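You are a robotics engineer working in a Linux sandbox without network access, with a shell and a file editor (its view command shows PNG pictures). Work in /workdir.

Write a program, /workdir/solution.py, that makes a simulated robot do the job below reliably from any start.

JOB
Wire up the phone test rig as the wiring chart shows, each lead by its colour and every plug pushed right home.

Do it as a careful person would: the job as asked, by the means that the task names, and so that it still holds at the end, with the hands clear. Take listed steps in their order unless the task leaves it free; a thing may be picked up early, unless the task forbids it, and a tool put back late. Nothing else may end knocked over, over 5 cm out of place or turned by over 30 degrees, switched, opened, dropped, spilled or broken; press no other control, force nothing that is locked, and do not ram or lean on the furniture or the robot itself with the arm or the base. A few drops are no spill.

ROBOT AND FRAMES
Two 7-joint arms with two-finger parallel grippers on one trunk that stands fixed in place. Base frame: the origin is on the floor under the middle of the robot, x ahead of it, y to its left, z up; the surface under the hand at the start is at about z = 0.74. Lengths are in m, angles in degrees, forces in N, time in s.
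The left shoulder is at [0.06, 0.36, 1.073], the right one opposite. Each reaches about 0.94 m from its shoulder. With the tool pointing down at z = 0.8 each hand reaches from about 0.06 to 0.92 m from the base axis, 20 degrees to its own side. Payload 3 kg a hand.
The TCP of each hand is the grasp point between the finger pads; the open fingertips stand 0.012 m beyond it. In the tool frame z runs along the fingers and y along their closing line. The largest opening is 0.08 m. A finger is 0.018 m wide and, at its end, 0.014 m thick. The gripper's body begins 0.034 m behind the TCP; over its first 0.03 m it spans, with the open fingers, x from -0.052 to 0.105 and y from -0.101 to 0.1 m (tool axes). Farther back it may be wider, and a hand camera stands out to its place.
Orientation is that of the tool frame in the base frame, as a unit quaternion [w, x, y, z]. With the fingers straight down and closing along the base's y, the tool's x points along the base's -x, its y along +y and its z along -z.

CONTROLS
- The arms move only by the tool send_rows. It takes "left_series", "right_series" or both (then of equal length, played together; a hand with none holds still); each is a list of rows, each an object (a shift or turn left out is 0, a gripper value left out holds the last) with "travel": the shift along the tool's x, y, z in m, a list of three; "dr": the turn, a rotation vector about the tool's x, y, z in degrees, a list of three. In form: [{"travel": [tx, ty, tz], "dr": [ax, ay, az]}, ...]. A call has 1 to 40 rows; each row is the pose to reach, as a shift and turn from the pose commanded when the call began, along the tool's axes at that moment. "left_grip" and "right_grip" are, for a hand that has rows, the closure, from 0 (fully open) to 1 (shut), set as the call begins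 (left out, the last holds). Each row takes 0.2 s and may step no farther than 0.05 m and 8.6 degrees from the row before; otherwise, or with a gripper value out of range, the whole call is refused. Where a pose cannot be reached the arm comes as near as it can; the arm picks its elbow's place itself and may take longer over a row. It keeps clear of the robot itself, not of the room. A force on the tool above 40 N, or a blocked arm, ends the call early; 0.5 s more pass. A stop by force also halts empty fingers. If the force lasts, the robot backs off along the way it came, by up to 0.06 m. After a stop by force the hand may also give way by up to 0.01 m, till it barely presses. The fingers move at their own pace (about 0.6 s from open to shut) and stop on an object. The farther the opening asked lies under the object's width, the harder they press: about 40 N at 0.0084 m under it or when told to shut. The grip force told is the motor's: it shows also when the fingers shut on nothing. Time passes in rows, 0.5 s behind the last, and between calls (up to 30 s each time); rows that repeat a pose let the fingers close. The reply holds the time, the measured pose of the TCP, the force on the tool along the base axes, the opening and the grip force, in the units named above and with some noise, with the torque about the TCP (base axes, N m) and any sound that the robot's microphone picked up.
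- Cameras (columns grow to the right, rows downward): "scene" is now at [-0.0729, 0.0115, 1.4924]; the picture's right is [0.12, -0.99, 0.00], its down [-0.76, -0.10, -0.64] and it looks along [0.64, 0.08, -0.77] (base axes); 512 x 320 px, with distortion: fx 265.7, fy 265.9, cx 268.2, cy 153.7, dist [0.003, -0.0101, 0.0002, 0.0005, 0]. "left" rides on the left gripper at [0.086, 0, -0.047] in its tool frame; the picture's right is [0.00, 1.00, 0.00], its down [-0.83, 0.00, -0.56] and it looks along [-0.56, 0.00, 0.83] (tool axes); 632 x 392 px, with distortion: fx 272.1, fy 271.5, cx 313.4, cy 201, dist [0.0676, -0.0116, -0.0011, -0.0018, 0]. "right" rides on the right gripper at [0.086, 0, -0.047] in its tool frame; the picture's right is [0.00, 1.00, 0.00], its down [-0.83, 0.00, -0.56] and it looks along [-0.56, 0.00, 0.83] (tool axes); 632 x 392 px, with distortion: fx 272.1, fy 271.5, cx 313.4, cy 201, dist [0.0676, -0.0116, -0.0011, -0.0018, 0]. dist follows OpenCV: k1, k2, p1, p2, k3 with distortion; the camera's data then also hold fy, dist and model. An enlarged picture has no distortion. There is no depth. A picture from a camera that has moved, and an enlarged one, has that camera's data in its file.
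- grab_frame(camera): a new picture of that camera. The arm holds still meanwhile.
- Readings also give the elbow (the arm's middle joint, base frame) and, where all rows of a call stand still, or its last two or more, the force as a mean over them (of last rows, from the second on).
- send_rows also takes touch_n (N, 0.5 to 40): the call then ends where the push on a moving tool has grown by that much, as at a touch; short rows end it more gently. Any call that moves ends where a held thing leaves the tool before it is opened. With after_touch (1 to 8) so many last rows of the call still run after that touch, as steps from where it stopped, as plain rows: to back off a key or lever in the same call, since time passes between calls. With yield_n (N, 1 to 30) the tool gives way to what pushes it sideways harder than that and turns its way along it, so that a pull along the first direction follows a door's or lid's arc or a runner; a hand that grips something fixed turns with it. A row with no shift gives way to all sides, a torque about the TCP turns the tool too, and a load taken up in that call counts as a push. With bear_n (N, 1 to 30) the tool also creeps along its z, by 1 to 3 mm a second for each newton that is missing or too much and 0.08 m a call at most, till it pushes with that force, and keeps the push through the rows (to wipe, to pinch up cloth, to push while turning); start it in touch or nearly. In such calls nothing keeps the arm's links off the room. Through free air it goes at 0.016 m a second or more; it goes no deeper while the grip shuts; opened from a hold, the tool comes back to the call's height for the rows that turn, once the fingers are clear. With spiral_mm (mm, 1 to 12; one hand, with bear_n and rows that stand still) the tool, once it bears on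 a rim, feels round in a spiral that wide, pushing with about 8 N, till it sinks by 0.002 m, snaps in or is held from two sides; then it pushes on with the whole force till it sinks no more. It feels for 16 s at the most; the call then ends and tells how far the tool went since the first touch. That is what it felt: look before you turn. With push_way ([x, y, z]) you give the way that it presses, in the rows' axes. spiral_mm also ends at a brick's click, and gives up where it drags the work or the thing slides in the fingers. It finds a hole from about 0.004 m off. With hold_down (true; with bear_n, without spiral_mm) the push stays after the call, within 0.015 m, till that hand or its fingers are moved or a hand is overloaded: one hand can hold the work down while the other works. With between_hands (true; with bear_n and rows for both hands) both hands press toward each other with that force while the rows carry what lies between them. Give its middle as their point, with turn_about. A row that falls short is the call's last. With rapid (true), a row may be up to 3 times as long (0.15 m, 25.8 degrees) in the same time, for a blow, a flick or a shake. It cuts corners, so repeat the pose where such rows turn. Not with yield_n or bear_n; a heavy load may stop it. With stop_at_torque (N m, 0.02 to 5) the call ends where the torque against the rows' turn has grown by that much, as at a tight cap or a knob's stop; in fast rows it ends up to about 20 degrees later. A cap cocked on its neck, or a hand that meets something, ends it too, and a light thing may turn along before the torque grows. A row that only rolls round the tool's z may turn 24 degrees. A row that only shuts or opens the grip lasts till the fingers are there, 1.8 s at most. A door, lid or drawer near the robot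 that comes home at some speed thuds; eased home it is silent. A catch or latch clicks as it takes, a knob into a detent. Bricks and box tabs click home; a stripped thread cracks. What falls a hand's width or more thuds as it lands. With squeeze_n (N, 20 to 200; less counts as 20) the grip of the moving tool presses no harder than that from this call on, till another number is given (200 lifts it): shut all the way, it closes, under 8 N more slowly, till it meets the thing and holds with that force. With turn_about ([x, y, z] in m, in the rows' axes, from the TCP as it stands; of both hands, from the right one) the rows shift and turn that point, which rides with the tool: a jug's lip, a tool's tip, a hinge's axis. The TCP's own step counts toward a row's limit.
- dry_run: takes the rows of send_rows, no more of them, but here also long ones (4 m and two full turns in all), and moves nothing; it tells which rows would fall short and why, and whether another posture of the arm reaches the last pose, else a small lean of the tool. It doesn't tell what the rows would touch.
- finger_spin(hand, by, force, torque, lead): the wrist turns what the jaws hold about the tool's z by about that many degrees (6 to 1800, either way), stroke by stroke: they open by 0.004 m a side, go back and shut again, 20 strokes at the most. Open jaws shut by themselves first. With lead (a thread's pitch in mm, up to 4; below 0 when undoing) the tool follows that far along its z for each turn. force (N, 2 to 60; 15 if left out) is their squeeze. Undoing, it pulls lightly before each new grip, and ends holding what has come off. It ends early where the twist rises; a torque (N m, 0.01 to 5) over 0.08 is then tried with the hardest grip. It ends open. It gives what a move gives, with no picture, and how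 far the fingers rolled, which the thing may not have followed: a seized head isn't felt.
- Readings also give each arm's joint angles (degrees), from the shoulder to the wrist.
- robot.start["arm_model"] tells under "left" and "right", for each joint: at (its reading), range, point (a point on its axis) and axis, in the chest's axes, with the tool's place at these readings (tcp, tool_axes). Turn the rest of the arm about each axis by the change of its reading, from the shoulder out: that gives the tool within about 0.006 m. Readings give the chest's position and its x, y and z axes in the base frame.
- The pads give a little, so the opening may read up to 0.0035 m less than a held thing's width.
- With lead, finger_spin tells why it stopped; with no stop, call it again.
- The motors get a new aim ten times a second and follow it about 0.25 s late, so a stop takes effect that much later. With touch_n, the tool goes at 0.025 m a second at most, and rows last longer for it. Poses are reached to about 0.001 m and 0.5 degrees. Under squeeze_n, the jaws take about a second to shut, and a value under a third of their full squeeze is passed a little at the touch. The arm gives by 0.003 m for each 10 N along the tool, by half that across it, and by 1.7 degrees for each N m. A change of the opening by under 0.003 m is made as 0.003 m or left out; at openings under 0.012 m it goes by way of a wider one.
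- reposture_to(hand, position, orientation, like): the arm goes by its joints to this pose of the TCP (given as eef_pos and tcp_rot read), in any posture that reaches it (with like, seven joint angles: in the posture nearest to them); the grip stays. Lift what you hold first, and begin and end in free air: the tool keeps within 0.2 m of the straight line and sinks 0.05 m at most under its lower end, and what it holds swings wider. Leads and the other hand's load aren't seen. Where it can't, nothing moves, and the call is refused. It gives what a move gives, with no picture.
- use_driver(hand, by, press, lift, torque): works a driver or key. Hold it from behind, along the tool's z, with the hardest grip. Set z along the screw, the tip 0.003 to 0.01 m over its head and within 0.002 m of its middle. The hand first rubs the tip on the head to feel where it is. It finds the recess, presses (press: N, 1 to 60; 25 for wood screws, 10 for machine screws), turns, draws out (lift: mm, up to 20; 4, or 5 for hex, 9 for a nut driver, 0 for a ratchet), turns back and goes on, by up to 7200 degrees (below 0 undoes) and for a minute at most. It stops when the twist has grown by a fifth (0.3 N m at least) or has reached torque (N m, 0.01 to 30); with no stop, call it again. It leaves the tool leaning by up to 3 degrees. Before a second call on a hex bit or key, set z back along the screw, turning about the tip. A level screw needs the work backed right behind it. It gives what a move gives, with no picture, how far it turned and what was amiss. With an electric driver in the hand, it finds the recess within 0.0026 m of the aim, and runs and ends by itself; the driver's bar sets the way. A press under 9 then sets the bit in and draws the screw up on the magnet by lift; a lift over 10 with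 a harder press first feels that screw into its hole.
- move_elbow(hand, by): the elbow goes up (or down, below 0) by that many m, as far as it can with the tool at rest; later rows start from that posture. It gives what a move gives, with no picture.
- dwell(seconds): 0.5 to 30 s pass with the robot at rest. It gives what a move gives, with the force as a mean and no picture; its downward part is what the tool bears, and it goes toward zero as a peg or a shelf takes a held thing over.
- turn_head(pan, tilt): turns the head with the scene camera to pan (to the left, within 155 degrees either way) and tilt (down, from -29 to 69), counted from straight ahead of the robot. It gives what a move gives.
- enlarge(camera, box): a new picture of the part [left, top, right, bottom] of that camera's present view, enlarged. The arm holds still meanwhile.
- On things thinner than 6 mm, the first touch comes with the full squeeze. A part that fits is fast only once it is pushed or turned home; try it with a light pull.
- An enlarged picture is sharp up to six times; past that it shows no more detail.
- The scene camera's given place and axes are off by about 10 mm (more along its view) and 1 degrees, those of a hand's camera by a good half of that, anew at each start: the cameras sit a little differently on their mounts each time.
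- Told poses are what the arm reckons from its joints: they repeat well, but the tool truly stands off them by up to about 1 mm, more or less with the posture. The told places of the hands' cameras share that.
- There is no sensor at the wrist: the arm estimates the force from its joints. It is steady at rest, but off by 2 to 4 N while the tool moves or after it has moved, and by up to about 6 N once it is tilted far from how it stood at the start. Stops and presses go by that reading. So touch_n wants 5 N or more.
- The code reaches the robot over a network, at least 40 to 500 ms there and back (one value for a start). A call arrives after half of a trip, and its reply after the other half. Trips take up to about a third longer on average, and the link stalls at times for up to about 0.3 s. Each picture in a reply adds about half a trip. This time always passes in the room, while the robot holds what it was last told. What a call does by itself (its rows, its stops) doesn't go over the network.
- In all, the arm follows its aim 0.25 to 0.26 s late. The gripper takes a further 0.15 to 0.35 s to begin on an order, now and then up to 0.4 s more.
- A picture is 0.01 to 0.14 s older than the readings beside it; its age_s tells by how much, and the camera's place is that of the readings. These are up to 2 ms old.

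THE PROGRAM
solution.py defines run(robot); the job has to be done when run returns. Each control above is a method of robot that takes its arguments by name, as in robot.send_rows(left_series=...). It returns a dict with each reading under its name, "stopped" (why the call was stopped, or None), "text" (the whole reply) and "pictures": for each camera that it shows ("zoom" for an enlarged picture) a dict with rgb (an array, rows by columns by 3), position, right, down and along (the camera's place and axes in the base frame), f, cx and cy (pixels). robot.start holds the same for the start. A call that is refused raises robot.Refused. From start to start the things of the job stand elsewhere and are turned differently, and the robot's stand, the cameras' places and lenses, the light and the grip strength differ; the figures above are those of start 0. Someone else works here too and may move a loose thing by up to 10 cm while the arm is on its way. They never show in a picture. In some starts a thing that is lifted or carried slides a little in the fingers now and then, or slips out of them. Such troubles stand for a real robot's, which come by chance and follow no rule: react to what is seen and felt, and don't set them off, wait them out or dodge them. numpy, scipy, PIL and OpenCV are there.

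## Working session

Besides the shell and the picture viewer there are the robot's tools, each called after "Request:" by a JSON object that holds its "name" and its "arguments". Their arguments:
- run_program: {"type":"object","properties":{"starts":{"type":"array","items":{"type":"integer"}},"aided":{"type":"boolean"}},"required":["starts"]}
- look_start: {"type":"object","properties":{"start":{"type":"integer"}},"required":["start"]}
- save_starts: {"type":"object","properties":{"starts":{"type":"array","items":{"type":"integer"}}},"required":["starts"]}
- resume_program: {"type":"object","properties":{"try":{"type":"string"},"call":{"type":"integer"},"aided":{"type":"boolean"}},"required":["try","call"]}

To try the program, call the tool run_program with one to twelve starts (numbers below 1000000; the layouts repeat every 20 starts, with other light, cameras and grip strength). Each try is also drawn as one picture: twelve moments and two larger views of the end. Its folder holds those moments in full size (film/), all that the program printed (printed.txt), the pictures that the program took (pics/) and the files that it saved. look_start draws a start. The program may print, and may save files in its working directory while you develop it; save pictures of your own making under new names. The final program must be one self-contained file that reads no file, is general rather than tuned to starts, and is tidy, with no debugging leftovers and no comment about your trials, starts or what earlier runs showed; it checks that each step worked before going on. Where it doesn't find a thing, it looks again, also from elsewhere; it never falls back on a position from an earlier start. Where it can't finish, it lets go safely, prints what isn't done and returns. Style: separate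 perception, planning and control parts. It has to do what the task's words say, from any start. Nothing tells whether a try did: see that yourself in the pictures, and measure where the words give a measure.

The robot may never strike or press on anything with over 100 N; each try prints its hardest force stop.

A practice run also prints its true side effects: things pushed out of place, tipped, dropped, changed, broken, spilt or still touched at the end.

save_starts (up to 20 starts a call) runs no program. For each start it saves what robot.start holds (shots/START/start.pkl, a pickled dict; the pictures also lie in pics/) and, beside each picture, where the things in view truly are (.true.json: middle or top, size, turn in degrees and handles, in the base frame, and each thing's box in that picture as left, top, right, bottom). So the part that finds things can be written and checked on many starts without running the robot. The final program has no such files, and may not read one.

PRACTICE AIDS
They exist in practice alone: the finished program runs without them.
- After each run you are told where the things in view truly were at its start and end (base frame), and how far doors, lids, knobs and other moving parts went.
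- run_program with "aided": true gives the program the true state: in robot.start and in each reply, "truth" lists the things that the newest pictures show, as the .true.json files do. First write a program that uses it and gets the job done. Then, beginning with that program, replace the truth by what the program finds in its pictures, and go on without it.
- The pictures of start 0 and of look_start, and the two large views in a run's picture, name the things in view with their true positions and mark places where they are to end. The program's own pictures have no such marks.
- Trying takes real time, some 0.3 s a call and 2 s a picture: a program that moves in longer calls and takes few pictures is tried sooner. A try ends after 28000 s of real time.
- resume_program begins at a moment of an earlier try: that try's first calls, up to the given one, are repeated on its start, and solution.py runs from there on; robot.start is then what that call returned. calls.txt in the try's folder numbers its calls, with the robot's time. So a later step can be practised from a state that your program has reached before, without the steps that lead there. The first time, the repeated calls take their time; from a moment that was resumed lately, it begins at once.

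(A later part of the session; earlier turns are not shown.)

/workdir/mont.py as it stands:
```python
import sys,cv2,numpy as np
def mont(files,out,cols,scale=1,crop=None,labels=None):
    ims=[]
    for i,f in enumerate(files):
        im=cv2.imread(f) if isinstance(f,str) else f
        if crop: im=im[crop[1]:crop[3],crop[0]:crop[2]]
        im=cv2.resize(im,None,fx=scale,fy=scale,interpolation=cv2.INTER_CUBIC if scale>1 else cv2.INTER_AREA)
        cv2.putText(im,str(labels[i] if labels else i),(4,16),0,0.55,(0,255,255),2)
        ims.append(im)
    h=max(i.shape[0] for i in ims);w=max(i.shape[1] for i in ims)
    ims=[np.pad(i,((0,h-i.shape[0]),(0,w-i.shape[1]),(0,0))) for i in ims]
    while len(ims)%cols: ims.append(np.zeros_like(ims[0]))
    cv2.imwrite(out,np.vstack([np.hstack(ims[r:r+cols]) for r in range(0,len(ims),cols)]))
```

```bash
cd /workdir && cat src/50_control.py
```

```text
# ======================================================================
# Control: one arm
# ======================================================================

class Mishap(Exception):
    """A step didn't work; the job goes on from a new look."""


class Arm:
    """Moves one hand to poses in the room, and takes its camera's pictures."""

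    def __init__(self, robot, side):
        self.robot, self.side, self.reading = robot, side, robot.start
        self.aim = self.pose
        self.mount = self.sockets = None

    @property
    def pose(self):
        w, x, y, z = self.reading[self.side + "_tcp_rot"]
        return Pose(np.array(self.reading[self.side + "_eef_pos"]), Rotation.from_quat([x, y, z, w]).as_matrix())

    @property
    def force(self):
        return np.array(self.reading[self.side + "_contact_force"])

    @property
    def opening(self):
        return self.reading[self.side + "_finger_gap"]

    def play(self, poses, opening=None):
        """Sends the poses as rows; returns why the arm was stopped, if it was."""
        for first in range(0, len(poses), 40):
            part = poses[first:first + 40]
            call = {self.side + "_series": [{"travel": self.aim.local(pose.position).tolist(),
                                             "dr": self.aim.turn_to(pose).tolist()} for pose in part]}
            if opening is not None:
                call[self.side + "_grip"] = float(np.clip(1 - opening / 0.08, 0, 1))
            self.reading = self.robot.send_rows(**call)
            self.aim = part[-1]
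            if self.reading["stopped"]:
                self.aim = self.pose
                return self.reading["stopped"]
        return None

    def move(self, *goals, opening=None, step=0.045, rest=1):
        """Goes through free air, by way of the goals, to the last one."""
        poses = [self.aim]
        for goal in goals:
            poses += poses[-1].steps_to(goal, step)
        stopped = self.play(poses[1:] + rest * poses[-1:], opening)
        off = np.linalg.norm(self.pose.position - goals[-1].position)
        turned = np.linalg.norm(self.pose.turn_to(goals[-1]))
        if stopped or off > 0.012 or turned > 4:
            raise Mishap(f"the {self.side} hand fell short ({stopped or 'out of reach'})")

    def settle(self):
        """With nothing pressing on the hand, takes its measured pose for the commanded one where the two have parted."""
        if np.linalg.norm(self.pose.position - self.aim.position) > 0.001 or np.linalg.norm(self.pose.turn_to(self.aim)) > 0.5:
            self.aim = self.pose

    def set_fingers(self, opening):
        self.play(3 * [self.aim], opening)

    def look(self, point=None, zoom=1.0):
        """A view from the hand's camera, enlarged round the point if there is one."""
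        if point is None:
            return View(self.robot.grab_frame(camera=self.side)["pictures"][self.side], self.mount)
        right, down, along = (self.pose.rotation @ CAMERA_AXES).T
        told = {**self.robot.start["pictures"][self.side],
                "position": self.pose.place(CAMERA_PLACE), "right": right, "down": down, "along": along}
        box = View(told, self.mount).box_round(point, zoom)
        return View(self.robot.enlarge(camera=self.side, box=box)["pictures"]["zoom"], self.mount)

    def fingers(self, margin):
        return [self.pose.place(box_points(*box)) for box in finger_boxes(self.opening, margin)]


# ======================================================================
# Control: the job
# ======================================================================

class Wiring:
    """Knows the rig and what is plugged in, and leads the hands through the job."""

    def __init__(self, robot):
        self.robot = robot
        self.arms = {side: Arm(robot, side) for side in ("left", "right")}
        self.meter = self.colours = None
        self.plugged = set()
        self.bulky = []
        self.failures = dict.fromkeys(COLOURS, 0)

    # ---- getting to know the rig

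    def park(self, arm):
        sign = 1 if arm.side == "left" else -1
        goal = Pose(np.array([0.40, 0.5 * sign, 1.05]), attitude())
        arm.move(arm.aim.shifted(max(0.92 - arm.aim.position[2], 0) * EZ), goal, rest=0)

    def study_scene(self):
        """Finds the rig and reads the chart, with the head turned anew where that fails."""
        for look in ((), (0, 42), (15, 35), (-15, 35), (0, 30)):
            if look:
                self.robot.turn_head(pan=look[0], tilt=look[1])
            view = View(self.robot.grab_frame(camera="scene")["pictures"]["scene"])
            meter = find_meter(view)
            if meter is not None:
                self.meter = meter
                box = view.box_round(chart_place(meter), 2.8)
                self.colours = read_chart(View(self.robot.enlarge(camera="scene", box=box)["pictures"]["zoom"]), meter)
                if self.colours:
                    return
        raise Mishap("the rig or its chart wasn't found")

    def calibrate(self, arm):
        """Looks at the sockets from five sides, which tells where they are and how the hand's camera sits."""
        pictures = []
        for offset in (0.155, 0.10):
            middle = self.meter + (offset if arm.side == "left" else -offset) * EY
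            for yaw, lean, distance, above in ((0, 0, 0.2, 0.01), (35, 25, 0.2, 0.01), (0, 45, 0.2, 0.05),
                                               (-35, 25, 0.2, 0.01), (0, 28, 0.22, 0.01)):
                pose = looking_at(middle, attitude(yaw, lean), distance)
                arm.move(pose.shifted(above * EZ), opening=0.08, rest=3)
                pictures.append(arm.look(middle + above * EZ, 1.5).picture)
            found = calibrate(pictures, self.meter)
            if found:
                arm.mount, arm.sockets = found
                return
        raise Mishap(f"the {arm.side} hand didn't find the sockets")

    def devices(self, arm):
        return Obstacles(device_boxes(arm.sockets) + self.bulky)

    def obstacles(self, arm):
        plugs = [plugged_box(arm.sockets[k], SOCKETS[k].kind) for k in self.plugged]
        return Obstacles(self.devices(arm).boxes + [standing_box(low, high, high[2]) for low, high in plugs])

    def travel(self, arm, goal, opening=None, rest=1):
        arm.move(*self.obstacles(arm).route(arm.aim, goal, max(arm.opening, opening or 0)), opening=opening, rest=rest)
        arm.settle()

    def survey(self, arm, aside=0.0, back=0.0):
        """A map of the table from above this hand's half of the rig."""
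        face = arm.sockets[:, 0].mean()
        across = arm.sockets[2 if arm.side == "left" else 8, 1] + (0.03 if arm.side == "left" else 0.0)
        place = np.array([face - 0.13 - back, across + aside, TABLE_Z + 0.33])
        self.travel(arm, camera_pose(place, attitude(0, -25)), rest=2)
        view = arm.look()
        view.hide(*arm.fingers(0.002), *[box_points(*plugged_box(arm.sockets[k], SOCKETS[k].kind, 0.002)) for k in self.plugged])
        table = TableMap(view, face)
        if aside == back == 0.0:
            self.bulky = [standing_box(low, high + 0.1 * EX, TABLE_Z + 0.08) for low, high in table.bulky]
        DEBUG("survey", bulky=[np.round([low[0] - face, low[1], high[1]], 3) for low, high in self.bulky])
        return table

    # ---- choosing and taking a plug

    def open_sockets(self, arm, colour=None, kind=None):
        return [k for k, socket in enumerate(SOCKETS) if k not in self.plugged and socket.hand == arm.side
                and colour in (None, self.colours[k]) and kind in (None, socket.kind)]

    def socket_for(self, arm, plug, others):
        """The open socket for this plug; of two like ones, the left for the left plug."""
        sockets = self.open_sockets(arm, plug.colour, plug.kind)
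        if len(sockets) == 2 and others:
            return sockets[int(plug.front[1] < others[0].front[1])]
        return min(sockets, key=lambda k: abs(arm.sockets[k, 1] - plug.front[1]), default=None)

    def loose_plugs(self, arm, table):
        """Yields plugs with their sockets, each made sure of in an enlarged picture.

        Those near the rig and near their sockets come first: plugged cables would hang over them later.
        """
        finds = []
        for colour in dict.fromkeys(self.colours[k] for k in self.open_sockets(arm)):
            sockets = self.open_sockets(arm, colour)
            kinds = sorted({SOCKETS[k].kind for k in sockets})
            plugs = distinct([plug for kind in kinds for plug in table.find_plugs(colour, kind)])[:len(sockets) + 1]
            DEBUG("finds", colour=colour, plugs=[(p.kind, np.round(p.front[:2], 3), p.yaw, round(p.score, 2)) for p in plugs])
            for rank, plug in enumerate(plugs):
                others = [other for other in plugs[:len(sockets)] if other is not plug]
                way = arm.sockets[self.socket_for(arm, plug, others)] - plug.front
                doubt = rank >= len(sockets) or plug.score < 0.5
                finds.append((way[0] + abs(way[1]) + 0.05 * self.failures[colour] + doubt, plug, kinds, others))
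        for _, guess, kinds, others in sorted(finds, key=lambda find: find[0]):
            plug = identify_plug(arm.look(middle_of(guess), 4), guess, kinds)
            DEBUG("plug", plug=plug)
            if plug.score > 0.55:
                yield plug, self.socket_for(arm, plug, others)

    def take(self, arm, plug, k, grasp, table):
        """Grasps the plug, if it still lies there, and lifts it. Returns the grasp as it was made."""
        self.travel(arm, grasp.pose.shifted(0.045 * EZ), grasp.opening)
        seen = refit_plug(arm.look(middle_of(plug), 3), plug)
        DEBUG("hover", d=(seen.front - plug.front) * 1000, yaw=seen.yaw - plug.yaw, q=seen.score)
        if seen.score < 0.5:
            raise Mishap(f"the {plug.colour} plug is no longer where it was")
        if np.linalg.norm(seen.front - plug.front) < 0.004:
            ahead = heading(seen.yaw)
            seen = seen._replace(front=seen.front + (plug.front - seen.front) @ ahead / 2 * ahead)
        grasp = plan_grasp(seen, arm.sockets[k], self.devices(arm), self.obstacles(arm), table) or grasp
        arm.move(grasp.pose.shifted(0.025 * EZ), grasp.pose.shifted(0.008 * EZ), grasp.pose, opening=grasp.opening, step=0.02)
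        arm.set_fingers(0.0)
        width = SHAPES[plug.kind].width
        DEBUG("gripped", gap=arm.opening, force=arm.force, err=(arm.pose.position - grasp.pose.position) * 1000)
        if not width - 0.0028 < arm.opening < width + 0.0005:
            arm.set_fingers(grasp.opening)
            raise Mishap(f"the fingers didn't close on the {plug.colour} plug alone")
        return grasp

    def lay_down(self, arm, grasp):
        self.travel(arm, grasp.pose.shifted(0.025 * EZ), rest=0)
        arm.move(grasp.pose.shifted(0.003 * EZ), step=0.01, rest=0)
        arm.set_fingers(grasp.opening)

    def shift(self, arm, plug, k, table):
        """Draws a plug by its cable to a place where it can be taken."""
        plan = plan_shift(plug, arm.sockets[k], self.devices(arm), self.obstacles(arm), table)
        DEBUG("shift", plan=plan and (plan[0].position, plan[2].position))
        if plan is None:
            raise Mishap(f"the {plug.colour} lead can't be reached")
        pinch, opening, end = plan
        self.travel(arm, pinch.shifted(0.03 * EZ), opening, rest=0)
        arm.move(pinch.shifted(0.008 * EZ), pinch, step=0.02)
        arm.set_fingers(0.0)
        DEBUG("pinched", gap=arm.opening)
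        if arm.opening > 0.0005:
            route = self.obstacles(arm).route(pinch.shifted(0.015 * EZ), end.shifted(0.015 * EZ), arm.opening)
            arm.move(pinch.shifted(0.015 * EZ), *route, end, step=0.02, rest=0)
        arm.set_fingers(opening)

    # ---- plugging in

    def check_held(self, arm, kind):
        if arm.opening < SHAPES[kind].width - 0.0035:
            raise Mishap("the plug slipped out of the fingers")

    def sight(self, arm, k, hold):
        """Holds the plug a little under the socket's line, where one picture shows both. Returns both as seen."""
        kind, place = SOCKETS[k].kind, arm.sockets[k]
        shape = SHAPES[kind]
        below = 0.008 if hold.lean > 22 else 0.005
        self.travel(arm, seated_pose(place, hold).shifted([-shape.tip - 0.018, 0, -below]))
        self.check_held(arm, kind)
        view = arm.look(held_frame(arm.pose, hold).place([-0.012, 0, 0.001]), 3.5)
        hold = measure_hold(view, arm.pose, self.colours[k], kind, hold)
        if hold is None:
            return None, None
        view.hide(*arm.fingers(0.0008), held_frame(arm.pose, hold).place(body_points(shape) * [1, 1.1, 1.1]))
        return find_socket(view, place, kind, 0.004, whole=False), hold

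    def push_home(self, arm, seat, kind, insist):
        """Feeds the tip into the socket and pushes ever harder till the plug snaps in."""
        tip = SHAPES[kind].tip
        arm.move(seat.shifted(-(tip + 0.008) * EX), seat.shifted(-(tip + 0.003) * EX), step=0.006)
        self.check_held(arm, kind)
        arm.aim, idle = arm.pose, arm.force[0]
        lead = 0.0045 - tip
        for _ in range(12):
            stopped = arm.play(arm.aim.steps_to(seat.shifted(lead * EX), 0.0015))
            depth, push = arm.pose.position[0] - seat.position[0], idle - arm.force[0]
            DEBUG("push", lead=lead * 1000, at=(arm.pose.position - seat.position) * 1000, tip=(depth + tip) * 1000, push=push, f=arm.force, heard=arm.reading.get("heard"))
            if "snap" in str(arm.reading.get("heard")):
                return True
            if stopped or push > 31 or depth > 0.003 or (depth + tip < 0.0012 and push > 7 and not insist):
                return False
            lead += float(np.clip((34 - push) / 3000, 0.001, 0.0035))
        return False

    def release(self, arm, k):
        """Lets go of a seated plug, with no more room between the fingers than its neighbours leave."""
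        width = SHAPES[SOCKETS[k].kind].width
        room = min([abs(SOCKETS[n].offset - SOCKETS[k].offset) - SHAPES[SOCKETS[n].kind].width / 2
                    for n in self.plugged if n != k] + [1.0])
        arm.play([arm.aim.shifted(min(arm.pose.position[0] - arm.aim.position[0] + 0.002, 0) * EX)])
        arm.set_fingers(float(np.clip(2 * (room - 0.015), width + 0.0025, width + 0.008)))
        arm.move(arm.aim.shifted([-0.002, 0, 0.012]), arm.aim.shifted([-0.008, 0, 0.035]), step=0.012, rest=0)

    def plug_in(self, arm, k, grasp):
        kind, hold = SOCKETS[k].kind, grasp.hold
        arm.move(arm.aim.shifted(0.03 * EZ), step=0.015, rest=0)
        for attempt in range(3):
            place, hold = self.sight(arm, k, hold)
            if place is None or abs(hold.lean - grasp.hold.lean) > 6:
                break
            seat = seated_pose(place, hold)
            if self.push_home(arm, seat, kind, insist=attempt > 0):
                self.plugged.add(k)
                self.release(arm, k)
                return
            arm.play(arm.aim.steps_to(seat.shifted(-(SHAPES[kind].tip + 0.008) * EX), 0.004))
            self.check_held(arm, kind)
        self.lay_down(arm, grasp)
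        raise Mishap(f"the {self.colours[k]} plug didn't go into the {SOCKETS[k].name} socket")

    # ---- the whole job

    def do_next(self, arm):
        """Plugs in the handiest plug, or frees one that can't be taken as it lies."""
        for aside, back in ((0.0, 0.0), (0.12, 0.05), (-0.12, 0.05)):
            table, hindered = self.survey(arm, aside, back), []
            for plug, k in self.loose_plugs(arm, table):
                grasp = plan_grasp(plug, arm.sockets[k], self.devices(arm), self.obstacles(arm), table)
                DEBUG("grasp", k=k, grasp=grasp and (grasp.hold.lean, grasp.opening, grasp.clutter))
                if grasp and grasp.clutter < 15 and self.failures[plug.colour] % 3 < 2:
                    self.failures[plug.colour] += 1
                    self.plug_in(arm, k, self.take(arm, plug, k, grasp, table))
                    self.failures[plug.colour] = 0
                    return
                hindered.append((plug, k))
            if hindered:
                plug, k = hindered[0]
                self.failures[plug.colour] += self.failures[plug.colour] % 3 == 2
                return self.shift(arm, plug, k, table)
        raise Mishap("no loose plug was found")

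    def recover(self, arm):
        """Lets go and rises clear of the table."""
        arm.aim = arm.pose
        arm.set_fingers(max(arm.opening + 0.004, 0.016))
        arm.play(arm.aim.steps_to(arm.aim.shifted(0.04 * EZ), 0.015))

    def wire_side(self, arm):
        for _ in range(16):
            if not self.open_sockets(arm):
                break
            try:
                self.do_next(arm)
            except Mishap as mishap:
                print(f"Trying again: {mishap}.")
                DEBUG("MISHAP", what=str(mishap))
                self.recover(arm)

    def run(self):
        for arm in self.arms.values():
            self.park(arm)
        self.study_scene()
        for arm in self.arms.values():
            self.calibrate(arm)
            self.wire_side(arm)
            self.survey(arm)
            DEBUG("end", arm=arm, wiring=self)
            self.park(arm)


def run(robot):
    wiring = Wiring(robot)
    try:
        wiring.run()
    except Mishap as mishap:
        print(f"Stopped: {mishap}.")
    missing = [socket.name for k, socket in enumerate(SOCKETS) if k not in wiring.plugged]
    print(f"Not plugged in: {', '.join(missing)}." if missing else "All twelve plugs are home.")
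```

```bash
cd /workdir && cat S.py pv.py && cat t11.py && ls runs runs/008 runs/008/* | head -60 && cat e6.py | head -60
```

```text
import glob as _g, json, pickle, time
DBG={}
def DEBUG(**k): DBG.update(k)
for _f in sorted(_g.glob('/workdir/src/*.py')): exec(compile(open(_f).read(),_f,'exec'))
from mont import mont
np.set_printoptions(precision=4,suppress=True,linewidth=200)
def load(path):
    p=json.load(open(path+'.json')); p['rgb']=cv2.imread(path+'.png')[:,:,::-1].copy(); return p
CAM_AXES=np.array([[0,1,0],[-0.828,0,-0.5607],[-0.5607,0,0.828]]).T
def toolframe(l,h):
    st=l['state']; q=st[h+'_tcp_rot']
    return np.array(st[h+'_eef_pos']),Rotation.from_quat([*q[1:],q[0]]).as_matrix()
def tri(obs):
    A=np.zeros((3,3));b=np.zeros(3)
    for v,uv in obs:
        d=unit(v.rays([uv])[0]); M=np.eye(3)-np.outer(d,d); A+=M;b+=M@v.position
    return np.linalg.solve(A,b)
def true_plug(t):
    c,k=t['name'].split()[:2]; s=SHAPES[k]; yaw=wrap(t['yaw']+90)
    return Plug(c,k,np.array(t['centre'])+heading(yaw)*((0.009+s.length+s.tip)/2-s.tip),yaw,1)
def draw_pts(im,v,pts,col=(0,255,0)):
    w,n=outline(v,pts)
    for p in v.project(w@pts): cv2.circle(im,(int(p[0]*8),int(p[1]*8)),6,col,-1,cv2.LINE_AA,3)
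def plug_pts(p): return p.front+body_points(SHAPES[p.kind])@turn(np.radians(p.yaw)*EZ).T
KINDS={'blue':['phone','usb'],'red':['banana'],'black':['banana'],'white':['usb','phone'],'yellow':['usb','power'],'green':['audio']}
def DEBUG(tag,**k): DBG[tag]=k
def getlog(run):
    L=pickle.load(open(f'/workdir/runs/{run}/log.pkl','rb'))
    for l in L:
        if l['pic']['rgb'].ndim<3: l['pic']['rgb']=cv2.imdecode(l['pic']['rgb'],1)
    return L
import sys,glob
from mont import mont
run,out,cols,scale=sys.argv[1],sys.argv[2],int(sys.argv[3]),float(sys.argv[4])
F=[f for f in sorted(glob.glob(f'runs/{run}/pics/*.png'),key=lambda f:int(f.split('/')[-1].split('_')[0])) if '/000_' not in f]
n=[int(a) for a in sys.argv[5:]]
mont([F[i] for i in n],f'tmp/{out}.png',cols,scale,labels=n)
from S import *
L=[]
for i,l in enumerate(L):
    if not l['tag'].startswith(('held','before')): continue
    h=l['cam']; v=View(l['pic'],l['mount']); tool=Pose(*toolframe(l,h))
    c,k=[('blue','usb'),('blue','phone'),('black','banana'),('yellow','power'),('green','audio')][(i>12)+(i>20)+(i>28)+(i>40)]
    sh=SHAPES[k]; hold=Hold(attitude(0,28).T@[0.020,0,sh.height/2-0.0155],28)
    t0=time.time(); r=measure_hold(v,tool,c,k,hold)
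    tr=[t for t in l['truth'] if t['name']==f'{c} {k} plug' and np.linalg.norm(t['centre']-tool.position)<0.04]
    print(i,l['tag'],c,k,{a:np.round(b,2) for a,b in DBG['hold'].items()},tr[0]['tilt'],round(time.time()-t0,2))
    if l['tag'].startswith('before') and r:
        S={'usb':[0.7035,0.2804,0.7753],'phone':[0.7034,0.361,0.7752],'banana':[0.7042,0.0853,0.7754],'power':[0.7045,-0.2207,0.7764]}[k]
        v.hide(*[tool.place(box_points(*b)) for b in finger_boxes(l['state'][h+'_finger_gap'],0.0008)],held_frame(tool,r).place(body_points(sh)*[1,1.1,1.1]))
        find_socket(v,np.array(S),k,0.004,False); print('     ',DBG['socket'])
C=pickle.load(open('tmp/cal.pkl','rb'))
for s in (0,3,4,10,17):
    L=pickle.load(open(f'runs/004_start{s}/log.pkl','rb'))
    for l in L:
        if l['tag']=='top':
            v=View(l['pic'],C[s,l['cam']][0]); S=C[s,l['cam']][1]; fx=S[5,0]
            t0=time.time(); M=TableMap(v,fx)
            print(s,l['cam'],[(np.round(a[:2]-[fx,S[0,1]],3),np.round(b[:2]-[fx,S[0,1]],3)) for a,b in M.bulky])
            ob=Obstacles(device_boxes(S)+[standing_box(a,b+0.1*EX,0.82) for a,b in M.bulky])
            for c,ks in ({'blue':(0,1),'red':(2,4),'black':(3,5)} if l['cam']=='left' else {'white':(6,8),'yellow':(7,11),'green':(9,10)}).items():
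                P=distinct(sum([M.find_plugs(c,k) for k in KINDS[c]],[]))[:3]
                o=[]
                for p in P[:2]:
                    k=[k for k in ks if SOCKETS[k].kind==p.kind][0]
                    g=plan_grasp(p,S[k],ob,ob,M)
                    o.append(g and (g.hold.lean,round(g.opening,3),int(g.clutter)))
                    if not g or g.clutter>15:
                        t1=time.time(); r=plan_shift(p,S[k],ob,ob,M); o.append(('shift',p.front[:2],r and (r[0].position[:2],r[2].position[:2]),round(time.time()-t1,1)))
                print('   ',c,[round(p.score,2) for p in P],o)
            print('   t',time.time()-t0)
runs:
002_start1
003_start1
004_start0
004_start1
004_start10
004_start17
004_start3
004_start4
005_start1
006_start1
007_start1
008_start1
008_start2
008_start5
008_start6
009_start1
009_start3
def run(robot):
    rng=np.random.default_rng(int(abs(robot.start['left_eef_pos'][0])*1e4))
    W=Wiring(robot)
    for a in W.arms.values(): W.park(a)
    arm=W.arms['right']; K=Kinematics(robot.start,'right')
    def joints(): return np.array(arm.reading['right_joint angles'])
    def quat(p): x,y,z,w=Rotation.from_matrix(p.rotation).as_quat(); return [w,x,y,z]
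    for n in range(6):
        fx=rng.choice([0.605,0.655,0.705]); my=rng.uniform(-0.14,0.065); up=0.10
        k=rng.integers(6)+6; s=np.array([fx,my+SOCKETS[k].offset,0.785+up])
        lean=rng.choice([16,24,31]); yaw=rng.uniform(-60,60)
        g=np.array([fx-rng.uniform(0.04,0.2),s[1]+rng.uniform(-0.15,0.15),0.755+up])
        sv=camera_pose(np.array([fx-0.13,my-0.149,1.07+0.05]),attitude(0,-25))
        goals=[Pose(g+0.045*EZ,attitude(yaw,lean)),Pose(g,attitude(yaw,lean)),Pose(s-[0.05,0,0],attitude(0,lean)),Pose(s+[-0.05,0,0.08],attitude(0,lean)),sv]
        P=[sv]
        for q in goals[:-1]: P+=P[-1].steps_to(q,0.045)
        q,room=K.best_posture(P)
        DEBUG('case',g=g,s=s,yaw=yaw,lean=lean,q=q,room=room)
        try:
            arm.reading=robot.reposture_to(hand='right',position=sv.position.tolist(),orientation=quat(sv),like=q.tolist()); arm.aim=arm.pose
        except robot.Refused as e: DEBUG('refused',e=str(e)); continue
        DEBUG('rep',q=joints(),err=(arm.pose.position-sv.position)*1000)
        if n==0: DEBUG('text',t=arm.reading['text'])
        for goal in goals:
            pred,room=K.follow(joints(),arm.aim.steps_to(goal,0.045))
            if n==0 and goal is goals[0]:
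                r=robot.dry_run(right_series=[{"travel":arm.aim.local(goal.position).tolist(),"dr":arm.aim.turn_to(goal).tolist()}]); DEBUG('dry',r={k:v for k,v in r.items() if k!='pictures'})
            arm.play(arm.aim.steps_to(goal,0.045)+[goal])
            DEBUG('  ',real=joints().round(),pred=pred.round(),room=int(room),err=np.linalg.norm(arm.pose.position-goal.position)*1000)
            if np.linalg.norm(arm.pose.position-goal.position)>0.01: arm.aim=arm.posels: cannot access 'runs/008': No such file or directory
ls: cannot access 'runs/008/*': No such file or directory
```

View /workdir/start0/pics/000_scene.png

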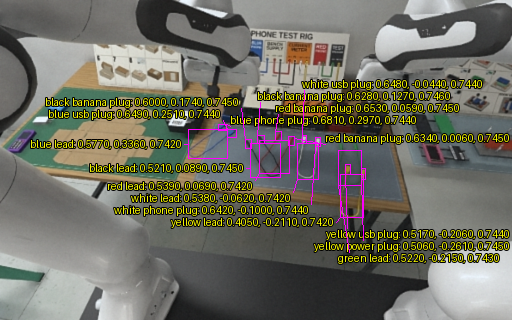

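```bash
cd /workdir && ls runs/008_start2 | head; cut -c1-220 runs/008_start2/out.txt | head -90
```

```text
calls.txt
film
film.png
log.pkl
out.txt
pics
printed.txt
solution.py
4s c4 p1 chart least=0.5528 margin=0.3424
19s c14 p6 cal mount=[ 0.0055 -0.0008  0.0017 -0.0014 -0.0032 -0.003 ] n=30 med=0.1388 worst=0.3509 ends=[ 0.6054  0.3609  0.7761  0.6057  0.0843  0.7761  0.606  -0.2204  0.776 ]
27s c16 p7 survey bulky=[([-0.08 ,  0.486,  0.546])]
27s c16 p7 finds colour=blue plugs=[('usb', ([0.486, 0.317]), 6.0, 0.82), ('usb', ([0.482, 0.372]), 6.0, 0.68)]
27s c16 p7 finds colour=red plugs=[('banana', ([0.499, 0.168]), -30.0, 0.85), ('banana', ([0.475, 0.118]), -30.0, 0.83), ('banana', ([0.41 , 0.215]), -36.0, 0.5)]
27s c16 p7 finds colour=black plugs=[('banana', ([0.59 , 0.231]), 6.0, 0.78), ('banana', ([0.587, 0.285]), 6.0, 0.74), ('banana', ([0.514, 0.579]), -174.0, 0.31)]
27s c17 p8 plug plug=Plug(colour='black', kind='banana', front=([0.5858, 0.2854, 0.7454]), yaw=(3.7292307692307816), score=0.8438793513281105)
27s c17 p8 grasp k=3 grasp=(24, (0.019799999999999998), np.int64(0))
30s c19 p9 hover d=[-0.2157 -0.6536  0.    ] yaw=0.01846 q=0.7022
34s c21 p9 gripped gap=0.0099 force=[0.4 0.6 2.1] err=[-0.6719  0.6794  0.    ]
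36s c24 p10 hold shift=[-1.9  0.2  0.5] q=0.6828 up=0.1342 pitch=-0.25 edge=0.8319
36s c24 p10 socket score=0.6379 shift=[ 0.      0.1614 -0.115 ]
40s c26 p10 push lead=-10.5 at=[-11.3   0.    0.1] tip=3.719 push=3 f=[-3.3  0.9  0.2] heard=None
41s c27 p10 push lead=-7 at=[-9.7  0.2 -0.1] tip=5.319 push=6.9 f=[-7.2  1.3  0.2] heard=None
42s c28 p10 push lead=-3.5 at=[-5.9  0.2 -0. ] tip=9.119 push=8.6 f=[-8.9  1.5 -0.1] heard=None
43s c29 p10 push lead=8.674e-16 at=[-4.8  0.   0.3] tip=10.22 push=14.5 f=[-14.8   2.7   0.2] heard=None
44s c30 p10   >> stopped=None heard=snap
44s c30 p10 push lead=3.5 at=[-1.4  0.1  0.3] tip=13.62 push=15.5 f=[-15.8   3.5   0. ] heard=snap
50s c35 p11 survey bulky=[([-0.08 ,  0.486,  0.546])]
50s c35 p11 finds colour=blue plugs=[('usb', ([0.486, 0.317]), 6.0, 0.82), ('usb', ([0.482, 0.372]), 6.0, 0.67)]
50s c35 p11 finds colour=red plugs=[('banana', ([0.501, 0.167]), -30.0, 0.85), ('banana', ([0.475, 0.118]), -30.0, 0.83), ('banana', ([0.396, 0.221]), 156.0, 0.49)]
50s c35 p11 finds colour=black plugs=[('banana', ([0.584, 0.229]), 18.0, 0.78), ('banana', ([0.399, 0.211]), 156.0, 0.56)]
50s c36 p12 plug plug=Plug(colour='red', kind='banana', front=([0.4743, 0.1203, 0.7454]), yaw=(-28.15384615384616), score=0.889508191424714)
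50s c36 p12 grasp k=4 grasp=(16, (0.019799999999999998), np.int64(33))
50s c37 p13 plug plug=Plug(colour='blue', kind='usb', front=([0.4869, 0.3166, 0.7445]), yaw=(4.015384615384619), score=0.9222482907588665)
50s c37 p13 grasp k=1 grasp=(24, (0.0249), np.int64(0))
54s c39 p14 hover d=[-0.4819 -0.4656  0.    ] yaw=0.1108 q=0.8493
57s c41 p14 gripped gap=0.0149 force=[ 0.2  0.3 -0.5] err=[0.0289 0.3746 0.3   ]
60s c44 p15 hold shift=[ 0.745  -0.05   -0.8542] q=0.7336 up=-0.7034 pitch=0.5 edge=0.9921
60s c44 p15 socket score=0.7815 shift=[ 0.      0.2202 -0.2748]
63s c46 p15 push lead=-4.7 at=[-6.8 -0.   0.3] tip=2.435 push=3.5 f=[-3.1  1.6 -0.8] heard=None
64s c47 p15 push lead=-1.2 at=[-5.1 -0.1  0.4] tip=4.135 push=12.1 f=[-11.7   3.6  -0.1] heard=None
65s c48 p15 push lead=2.3 at=[-2.7 -0.1  0.3] tip=6.535 push=13.6 f=[-13.2   3.1  -1.1] heard=None
66s c49 p15   >> stopped=None heard=snap
66s c49 p15 push lead=5.8 at=[ 0.3348 -0.3325  0.2853] tip=9.535 push=17.1 f=[-16.7   4.2   0.3] heard=snap
73s c54 p16 survey bulky=[([-0.08 ,  0.486,  0.546])]
73s c54 p16 finds colour=blue plugs=[('phone', ([0.493, 0.397]), 48.0, 0.6), ('phone', ([0.434, 0.216]), -138.0, 0.48)]
73s c54 p16 finds colour=red plugs=[('banana', ([0.501, 0.166]), -30.0, 0.85), ('banana', ([0.475, 0.118]), -30.0, 0.83), ('banana', ([0.394, 0.222]), 156.0, 0.5)]
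73s c54 p16 finds colour=black plugs=[('banana', ([0.584, 0.229]), 18.0, 0.79), ('banana', ([0.488, 0.201]), -168.0, 0.47)]
73s c55 p17 plug plug=Plug(colour='red', kind='banana', front=([0.4744, 0.1203, 0.7454]), yaw=(-28.19999999999999), score=0.8887015673620461)
73s c55 p17 grasp k=4 grasp=(16, (0.019799999999999998), np.int64(44))
73s c56 p18 plug plug=Plug(colour='blue', kind='phone', front=([0.4937, 0.3987, 0.744 ]), yaw=(46.892307692307696), score=0.8804233687361317)
73s c56 p18 grasp k=0 grasp=(16, (0.0219), np.int64(0))
76s c58 p19 hover d=[-0.2418 -0.231   0.    ] yaw=-0.1015 q=0.8724
80s c60 p19 gripped gap=0.0119 force=[ 0.3  0.6 -0.6] err=[ 0.2458 -0.1989  0.2   ]
83s c63 p20 hold shift=[-0.36   -0.0333  0.1458] q=0.8134 up=0.01591 pitch=0 edge=0.9898
83s c63 p20 socket score=0.8559 shift=[ 0.      0.2504 -0.2848]
86s c65 p20 push lead=-2.2 at=[-4.8 -0.5  0.1] tip=1.861 push=7.7 f=[-7.1  1.6  0. ] heard=None
87s c66 p20 push lead=1.3 at=[-2.8 -0.1  0.5] tip=3.861 push=11.3 f=[-10.7   1.2   0.5] heard=None
88s c67 p20   >> stopped=None heard=snap
88s c67 p20 push lead=4.8 at=[ 0.2607 -0.2131  0.2608] tip=6.961 push=13.6 f=[-13.    1.2   0.8] heard=snap
94s c72 p21 survey bulky=[([-0.08 ,  0.486,  0.547])]
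94s c72 p21 finds colour=red plugs=[('banana', ([0.501, 0.166]), -30.0, 0.86), ('banana', ([0.475, 0.118]), -30.0, 0.84)]
94s c72 p21 finds colour=black plugs=[('banana', ([0.584, 0.228]), 18.0, 0.79), ('banana', ([0.487, 0.2  ]), -168.0, 0.46)]
94s c73 p22 plug plug=Plug(colour='red', kind='banana', front=([0.4744, 0.12  , 0.7454]), yaw=(-28.15384615384616), score=0.8935524857820139)
94s c73 p22 grasp k=4 grasp=(16, (0.019799999999999998), np.int64(31))
94s c74 p23 plug plug=Plug(colour='black', kind='banana', front=([0.5832, 0.2295, 0.7454]), yaw=(19.47692307692307), score=0.8474423977834938)
94s c74 p23 grasp k=5 grasp=(28, (0.019799999999999998), np.int64(0))
98s c76 p24 hover d=[ 0.3893 -0.1276  0.    ] yaw=-0.01846 q=0.7394
101s c78 p24 gripped gap=0.0096 force=[ 0.4  0.5 -1.1] err=[-0.1078  0.3193  0.2   ]
104s c81 p25 hold shift=[ 1.105   0.3783 -0.6042] q=0.6435 up=-0.4795 pitch=1 edge=0.9957
104s c81 p25 socket score=0.6172 shift=[ 0.     -0.2101 -0.0386]
108s c83 p25 push lead=-10.5 at=[-10.3   0.1   0.3] tip=4.683 push=2.3 f=[-1.4  2.7 -1.2] heard=None
109s c84 p25 push lead=-7 at=[-7.3  0.1  0.3] tip=7.683 push=3.6 f=[-2.7  3.1 -0.9] heard=None
110s c85 p25 push lead=-3.5 at=[-5.   0.2  0.1] tip=9.983 push=6 f=[-5.1  3.5 -0.9] heard=None
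111s c86 p25 push lead=8.674e-16 at=[-2.8  0.1  0.4] tip=12.18 push=8.7 f=[-7.8  4.4 -1.1] heard=None
112s c87 p25   >> stopped=None heard=snap
112s c87 p25 push lead=3.5 at=[0.1828 0.0796 0.2621] tip=15.18 push=9.6 f=[-8.7  4.2 -1.3] heard=snap
119s c92 p26 survey bulky=[([-0.08 ,  0.486,  0.546])]
119s c92 p26 finds colour=red plugs=[('banana', ([0.505, 0.153]), -12.0, 0.81), ('banana', ([0.475, 0.118]), -30.0, 0.8), ('banana', ([0.453, 0.163]), -30.0, 0.47)]
119s c93 p27 plug plug=Plug(colour='red', kind='banana', front=([0.4747, 0.1208, 0.7454]), yaw=(-27.230769230769226), score=0.8980714265411422)
119s c93 p27 grasp k=4 grasp=(16, (0.019799999999999998), np.int64(86))
119s c94 p28 plug plug=Plug(colour='red', kind='banana', front=([0.5044, 0.153 , 0.7454]), yaw=(-14.003076923076918), score=0.9011604170460673)
119s c94 p28 grasp k=2 grasp=(24, (0.019799999999999998), np.int64(71))
119s c95 p29 plug plug=Plug(colour='red', kind='banana', front=([0.4521, 0.1702, 0.7454]), yaw=(-25.71692307692308), score=0.42269401246556165)
119s c95 p29 shift plan=(([0.3654, 0.1723, 0.7545]), ([0.3267, 0.1008, 0.757 ]))
124s c98 p29 pinched gap=0.0023
131s c102 p30 survey bulky=[([-0.08 ,  0.486,  0.546])]
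131s c102 p30 finds colour=red plugs=[('banana', ([0.445, 0.123]), 18.0, 0.86), ('banana', ([0.493, 0.154]), 0.0, 0.84)]
131s c103 p31 plug plug=Plug(colour='red', kind='banana', front=([0.445 , 0.1229, 0.7454]), yaw=(17.667692307692306), score=0.8904887547436551)
131s c103 p31 grasp k=4 grasp=(16, (0.019799999999999998), np.int64(71))
131s c104 p32 plug plug=Plug(colour='red', kind='banana', front=([0.4923, 0.154 , 0.7454]), yaw=(-1.3384615384615302), score=0.8430100343692938)
131s c104 p32 grasp k=2 grasp=(24, (0.019799999999999998), np.int64(101))
131s c104 p32 shift plan=(([0.3984, 0.1077, 0.7545]), ([0.3787, 0.2029, 0.757 ]))
137s c107 p32 pinched gap=0.0013
144s c111 p33 survey bulky=[([-0.08 ,  0.486,  0.548])]
144s c111 p33 finds colour=red plugs=[('banana', ([0.43 , 0.232]), 42.0, 0.87), ('banana', ([0.476, 0.149]), -12.0, 0.78), ('banana', ([0.384, 0.186]), 36.0, 0.43)]
144s c112 p34 plug plug=Plug(colour='red', kind='banana', front=([0.476 , 0.1514, 0.7454]), yaw=(-8.14153846153846), score=0.8342936131460427)
144s c112 p34 grasp k=4 grasp=(16, (0.019799999999999998), np.int64(6))
147s c114 p35 hover d=[-0.2937 -0.8311  0.    ] yaw=-0.12 q=0.8408
```

```bash
cd /workdir && cut -c1-200 runs/008_start2/out.txt | grep -v finds | sed -n '105,200p'; cat runs/008_start2/printed.txt | head -40
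```

```text
204s c157 p46 grasp k=4 grasp=(16, (0.019799999999999998), np.int64(0))
206s c159 p47 hover d=[ 0.7 -2.7  0. ] yaw=-2.003 q=0.6243
210s c161 p47 gripped gap=0.0096 force=[0.9 0.7 0.6] err=[-0.2014  0.057  -0.2   ]
213s c164 p48 hold shift=[-1.5  0.1  4.6] q=0.6868 up=4.122 pitch=-7 edge=0.8825
213s c164 p48 socket score=0.624 shift=[ 0.     -0.4689 -0.1129]
218s c167 p48 MISHAP what=the red plug didn't go into the meter IN+ socket
223s c171 p49 survey bulky=[([-0.08 ,  0.485,  0.547])]
223s c172 p50 plug plug=Plug(colour='red', kind='banana', front=([0.4525, 0.1505, 0.7454]), yaw=(-61.13538461538462), score=0.8996634575826882)
223s c172 p50 grasp k=4 grasp=(16, (0.019799999999999998), np.int64(0))
226s c174 p51 hover d=[-0.5595 -1.1264  0.    ] yaw=-2.806 q=0.5949
230s c176 p51 gripped gap=0.0099 force=[0.7 1.  0.1] err=[ 0.3244 -0.0535 -0.3   ]
233s c179 p52 hold shift=[ 0.87   -0.7317  0.45  ] q=0.3355 up=0.759 pitch=0.25 edge=0.6858
238s c182 p52 MISHAP what=the red plug didn't go into the meter IN+ socket
243s c186 p53 survey bulky=[([-0.079,  0.485,  0.547])]
243s c187 p54 plug plug=Plug(colour='red', kind='banana', front=([0.4516, 0.1479, 0.7454]), yaw=(-64.90153846153846), score=0.8988805673587957)
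243s c187 p54 grasp k=4 grasp=(16, (0.019799999999999998), np.int64(0))
243s c188 p55 plug plug=Plug(colour='red', kind='banana', front=([0.4282, 0.2857, 0.7454]), yaw=(135.84000000000003), score=0.33324042864664066)
243s c188 p55 shift plan=(([0.4296, 0.1917, 0.7545]), ([0.4087, 0.1779, 0.757 ]))
249s c191 p55 pinched gap=0.002
256s c195 p56 survey bulky=[([-0.08 ,  0.486,  0.547])]
256s c196 p57 plug plug=Plug(colour='red', kind='banana', front=([0.4587, 0.144 , 0.7454]), yaw=(-52.246153846153845), score=0.8989906123770764)
256s c196 p57 grasp k=4 grasp=(16, (0.019799999999999998), np.int64(0))
259s c198 p58 hover d=[-0.4 -1.4  0. ] yaw=-4.237 q=0.582
262s c200 p58 gripped gap=0.0099 force=[ 1.   1.  -0.5] err=[-0.   1.5 -0.3]
266s c203 p59 hold shift=[-2.4 -0.9  1.6] q=0.3378 up=0.7639 pitch=-0.5 edge=0.7227
271s c206 p59 MISHAP what=the red plug didn't go into the meter IN+ socket
276s c210 p60 survey bulky=[([-0.08 ,  0.486,  0.548])]
276s c211 p61 plug plug=Plug(colour='red', kind='banana', front=([0.4589, 0.1415, 0.7454]), yaw=(-56.519999999999996), score=0.8997183310802166)
276s c211 p61 grasp k=4 grasp=(16, (0.019799999999999998), np.int64(0))
279s c213 p62 hover d=[-0.5121 -1.1979  0.    ] yaw=-3.895 q=0.5949
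282s c215 p62 gripped gap=0.0096 force=[ 0.6  1.9 -0.6] err=[-0.1939 -0.3051 -0.2   ]
286s c218 p63 hold shift=[ 6.  -0.6  4.6] q=0.3605 up=4.596 pitch=-10 edge=0.7582
291s c221 p63 MISHAP what=the red plug didn't go into the meter IN+ socket
296s c225 p64 survey bulky=[([-0.079,  0.486,  0.548])]
296s c226 p65 plug plug=Plug(colour='red', kind='banana', front=([0.4581, 0.1382, 0.7454]), yaw=(-60.07384615384615), score=0.8988714478481451)
296s c226 p65 grasp k=4 grasp=(16, (0.019799999999999998), np.int64(4))
296s c227 p66 plug plug=Plug(colour='red', kind='banana', front=([0.4789, 0.2428, 0.7454]), yaw=(-25.57846153846154), score=0.3843169677074139)
296s c227 p66 shift plan=(([0.4327, 0.1801, 0.7545]), ([0.4087, 0.1782, 0.757 ]))
302s c230 p66 pinched gap=0.0017
309s c234 p67 survey bulky=[([-0.08 ,  0.486,  0.548])]
309s c235 p68 plug plug=Plug(colour='red', kind='banana', front=([0.4572, 0.1488, 0.7454]), yaw=(-49.47692307692307), score=0.9041510633124402)
309s c235 p68 grasp k=4 grasp=(16, (0.019799999999999998), np.int64(0))
311s c237 p69 hover d=[-0.3 -1.5  0. ] yaw=-4.32 q=0.586
315s c239 p69 gripped gap=0.0099 force=[ 0.2  0.9 -0.1] err=[-0.148  -0.1592 -0.2   ]
318s c242 p70 hold shift=[ 0.49   -0.17    0.2708] q=0.3338 up=0.4451 pitch=0 edge=0.7754
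323s c245 p70 MISHAP what=the red plug didn't go into the meter IN+ socket
328s c249 p71 survey bulky=[([-0.08 ,  0.486,  0.547])]
344s c265 p81 cal mount=[ 0.0003  0.002  -0.0022  0.0022  0.0066  0.0062] n=28 med=0.226 worst=0.3652 ends=[ 0.6043  0.36    0.7758  0.6045  0.0848  0.7758  0.6047 -0.22    0.7759]
352s c267 p82 survey bulky=[]
352s c268 p83 plug plug=Plug(colour='yellow', kind='power', front=([ 0.5833, -0.2561,  0.7454]), yaw=(27.230769230769226), score=0.8909368515014648)
352s c268 p83 grasp k=11 grasp=(28, (0.019799999999999998), np.int64(0))
355s c270 p84 hover d=[-0.1857  0.7111  0.    ] yaw=-0.2769 q=0.8921
359s c272 p84 gripped gap=0.0092 force=[ 1.2 -1.1  1. ] err=[0.264  0.1059 0.    ]
361s c275 p85 hold shift=[-1.3  0.9  0.1] q=0.7823 up=-0.09473 pitch=0.5 edge=0.9957
361s c275 p85 socket score=0.8835 shift=[ 0.      0.1838 -0.1775]
365s c277 p85 push lead=-5 at=[-5.9  0.2  0.2] tip=3.616 push=3.4 f=[-2.6 -0.5  0.5] heard=None
366s c278 p85 push lead=-1.5 at=[-4.3  0.1 -0.1] tip=5.216 push=8.4 f=[-7.6 -1.8  1.6] heard=None
367s c279 p85 push lead=2 at=[-2.8 -0.2 -0. ] tip=6.716 push=14 f=[-13.2  -0.7   1.9] heard=None
368s c280 p85 push lead=5.5 at=[-1.084   0.0861 -0.4305] tip=8.416 push=24.8 f=[-24.   -2.8  -2.6] heard=None
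369s c281 p85   >> stopped=stopped in row 3 (right hand): the force on the tool passed its limit at 91 N (the readings are from after the stop); the commanded pose is now the measured one heard=snap
369s c281 p85 push lead=8.567 at=[ 2.4 -0.2  1.1] tip=11.92 push=5.5 f=[-4.7  0.5  4.6] heard=snap
376s c286 p86 survey bulky=[]
376s c287 p87 plug plug=Plug(colour='white', kind='usb', front=([0.5509, 0.0725, 0.7445]), yaw=(-25.089230769230767), score=0.8313295821804972)
376s c287 p87 grasp k=6 grasp=(20, (0.0249), np.int64(6))
380s c289 p88 hover d=[0.2347 0.4418 0.    ] yaw=-0.2308 q=0.8561
383s c291 p88 gripped gap=0.0145 force=[6.7 0.7 9.6] err=[3.6 0.  4. ]
386s c294 p89 hold shift=[-3.6  1.3 -4. ] q=0.5099 up=-3.992 pitch=-4.75 edge=0.7994
386s c294 p89 socket score=0.6897 shift=[ 0.      0.8162 -0.1037]
390s c296 p89 push lead=-4.7 at=[-6.7  0.5 -0.3] tip=2.475 push=8.6 f=[-8.2 -1.5  2.2] heard=None
391s c297 p89 push lead=-1.2 at=[-6.5  0.4 -0.2] tip=2.675 push=16.8 f=[-16.4  -3.4   4.1] heard=None
392s c298 p89 push lead=2.3 at=[-1.8  0.6 -0.2] tip=7.375 push=14 f=[-13.6  -1.7   3.7] heard=None
393s c299 p89   >> stopped=None heard=snap
393s c299 p89 push lead=5.8 at=[ 0.1754  0.5112 -0.2515] tip=9.375 push=16.8 f=[-16.4  -3.5   4.5] heard=snap
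400s c304 p90 survey bulky=[]
400s c305 p91 plug plug=Plug(colour='green', kind='audio', front=([ 0.534 , -0.0529,  0.7454]), yaw=(4.532307692307683), score=0.9060028436310897)
400s c305 p91 grasp k=9 grasp=(16, (0.019799999999999998), np.int64(0))
402s c307 p92 hover d=[-0.291   0.6071  0.    ] yaw=0.09231 q=0.8809
405s c309 p92 gripped gap=0.0092 force=[ 0.6 -1.6  0.6] err=[ 0.6627 -0.0867  0.1   ]
408s c312 p93 hold shift=[-1.8  1.2  0.7] q=0.6433 up=0.008043 pitch=0.25 edge=0.9946
408s c312 p93 socket score=0.8329 shift=[ 0.      0.7711 -0.0482]
411s c314 p93 push lead=-9.5 at=[-10.1   0.1   0.2] tip=3.861 push=2.7 f=[-2.5 -2.1 -0.1] heard=None
412s c315 p93 push lead=-6 at=[-7.2 -0.1 -0. ] tip=6.761 push=4.4 f=[-4.2 -3.2  0.4] heard=None
413s c316 p93 push lead=-2.5 at=[-5.  -0.   0.2] tip=8.961 push=7 f=[-6.8 -3.2  1.7] heard=None
414s c317 p93 push lead=1 at=[-3.7  0.1 -0.2] tip=10.26 push=13.5 f=[-13.3  -5.    5.4] heard=None
415s c318 p93 push lead=4.5 at=[-0.4394 -0.0478 -0.1323] tip=13.56 push=14.5 f=[-14.3  -3.7   4.4] heard=None
416s c319 p93   >> stopped=None heard=snap
416s c319 p93 push lead=8 at=[1.5 0.1 0.1] tip=15.46 push=20.7 f=[-20.5  -4.8   5.7] heard=snap
422s c324 p94 survey bulky=[]
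422s c325 p95 plug plug=Plug(colour='green', kind='audio', front=([ 0.5648, -0.1107,  0.7454]), yaw=(26.36307692307693), score=0.792904879854981)
422s c325 p95 grasp k=10 grasp=(28, (0.023140493061118414), np.int64(22))
422s c326 p96 plug plug=Plug(colour='white', kind='phone', front=([ 0.5554, -0.0013,  0.744 ]), yaw=(-11.778461538461528), score=0.8892176616008465)
422s c326 p96 grasp k=8 grasp=(16, (0.0219), np.int64(0))
425s c328 p97 hover d=[0.1659 0.2464 0.    ] yaw=-0.1385 q=0.8648
428s c330 p97 gripped gap=0.0119 force=[1.1 0.  0.8] err=[0.1205 0.4946 0.    ]
431s c333 p98 hold shift=[-0.235   0.8833  0.4583] q=0.5831 up=0.3651 pitch=0.5 edge=0.9996
431s c333 p98 socket score=0.8441 shift=[0.     0.3805 0.0131]
Trying again: the red plug didn't go into the meter IN+ socket.
Trying again: the red plug didn't go into the meter IN+ socket.
Trying again: the red plug didn't go into the meter IN+ socket.
Trying again: the red plug didn't go into the meter IN+ socket.
Trying again: the red plug didn't go into the meter IN+ socket.
Trying again: the red plug didn't go into the meter IN+ socket.
Trying again: the green plug didn't go into the speaker AUX socket.
Trying again: the right hand fell short (stopped in row 5 (right hand): the force on the tool passed its limit at 68 N (the readings are from after the stop); the commanded pose is now the measured one).
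)
    ~~~~~~~~~~~^^^^^^^^^^^^^^^^^^^^^^^^^^^^^^^^^^^^^^^^^^^^^^^^^^^
  File "solution.py", line 954, in travel
    arm.move(*self.obstacles(arm).route(arm.aim, goal, max(arm.opening, opening or 0)), opening=opening, rest=rest)
              ~~~~~~~~~~~~~~~~~~~~~~~~~^^^^^^^^^^^^^^^^^^^^^^^^^^^^^^^^^^^^^^^^^^^^^^^
  File "solution.py", line 728, in route
    raised = [end for end, pose in zip(ends, (start, goal)) if end.position[2] > pose.position[2] + 1e-6]
                                       ^^^^
UnboundLocalError: cannot access local variable 'ends' where it is not associated with a value

Traceback (most recent call last):
  File "solution.py", line 1209, in run
    DEBUG('finished',cpu=_time.process_time()); _pk.dump(_LOG,open('log.pkl','wb'))
                                                ~~~~~~~~^^^^^^^^^^^^^^^^^^^^^^^^^^^
_pickle.PicklingError: Can't pickle <class '<run_path>.Arm'>: import of module '<run_path>' failed
```

```bash
cd /workdir && python3 pv.py 008_start2 a 2 1.0 7 16 33 21
```

```text
(no output)
```

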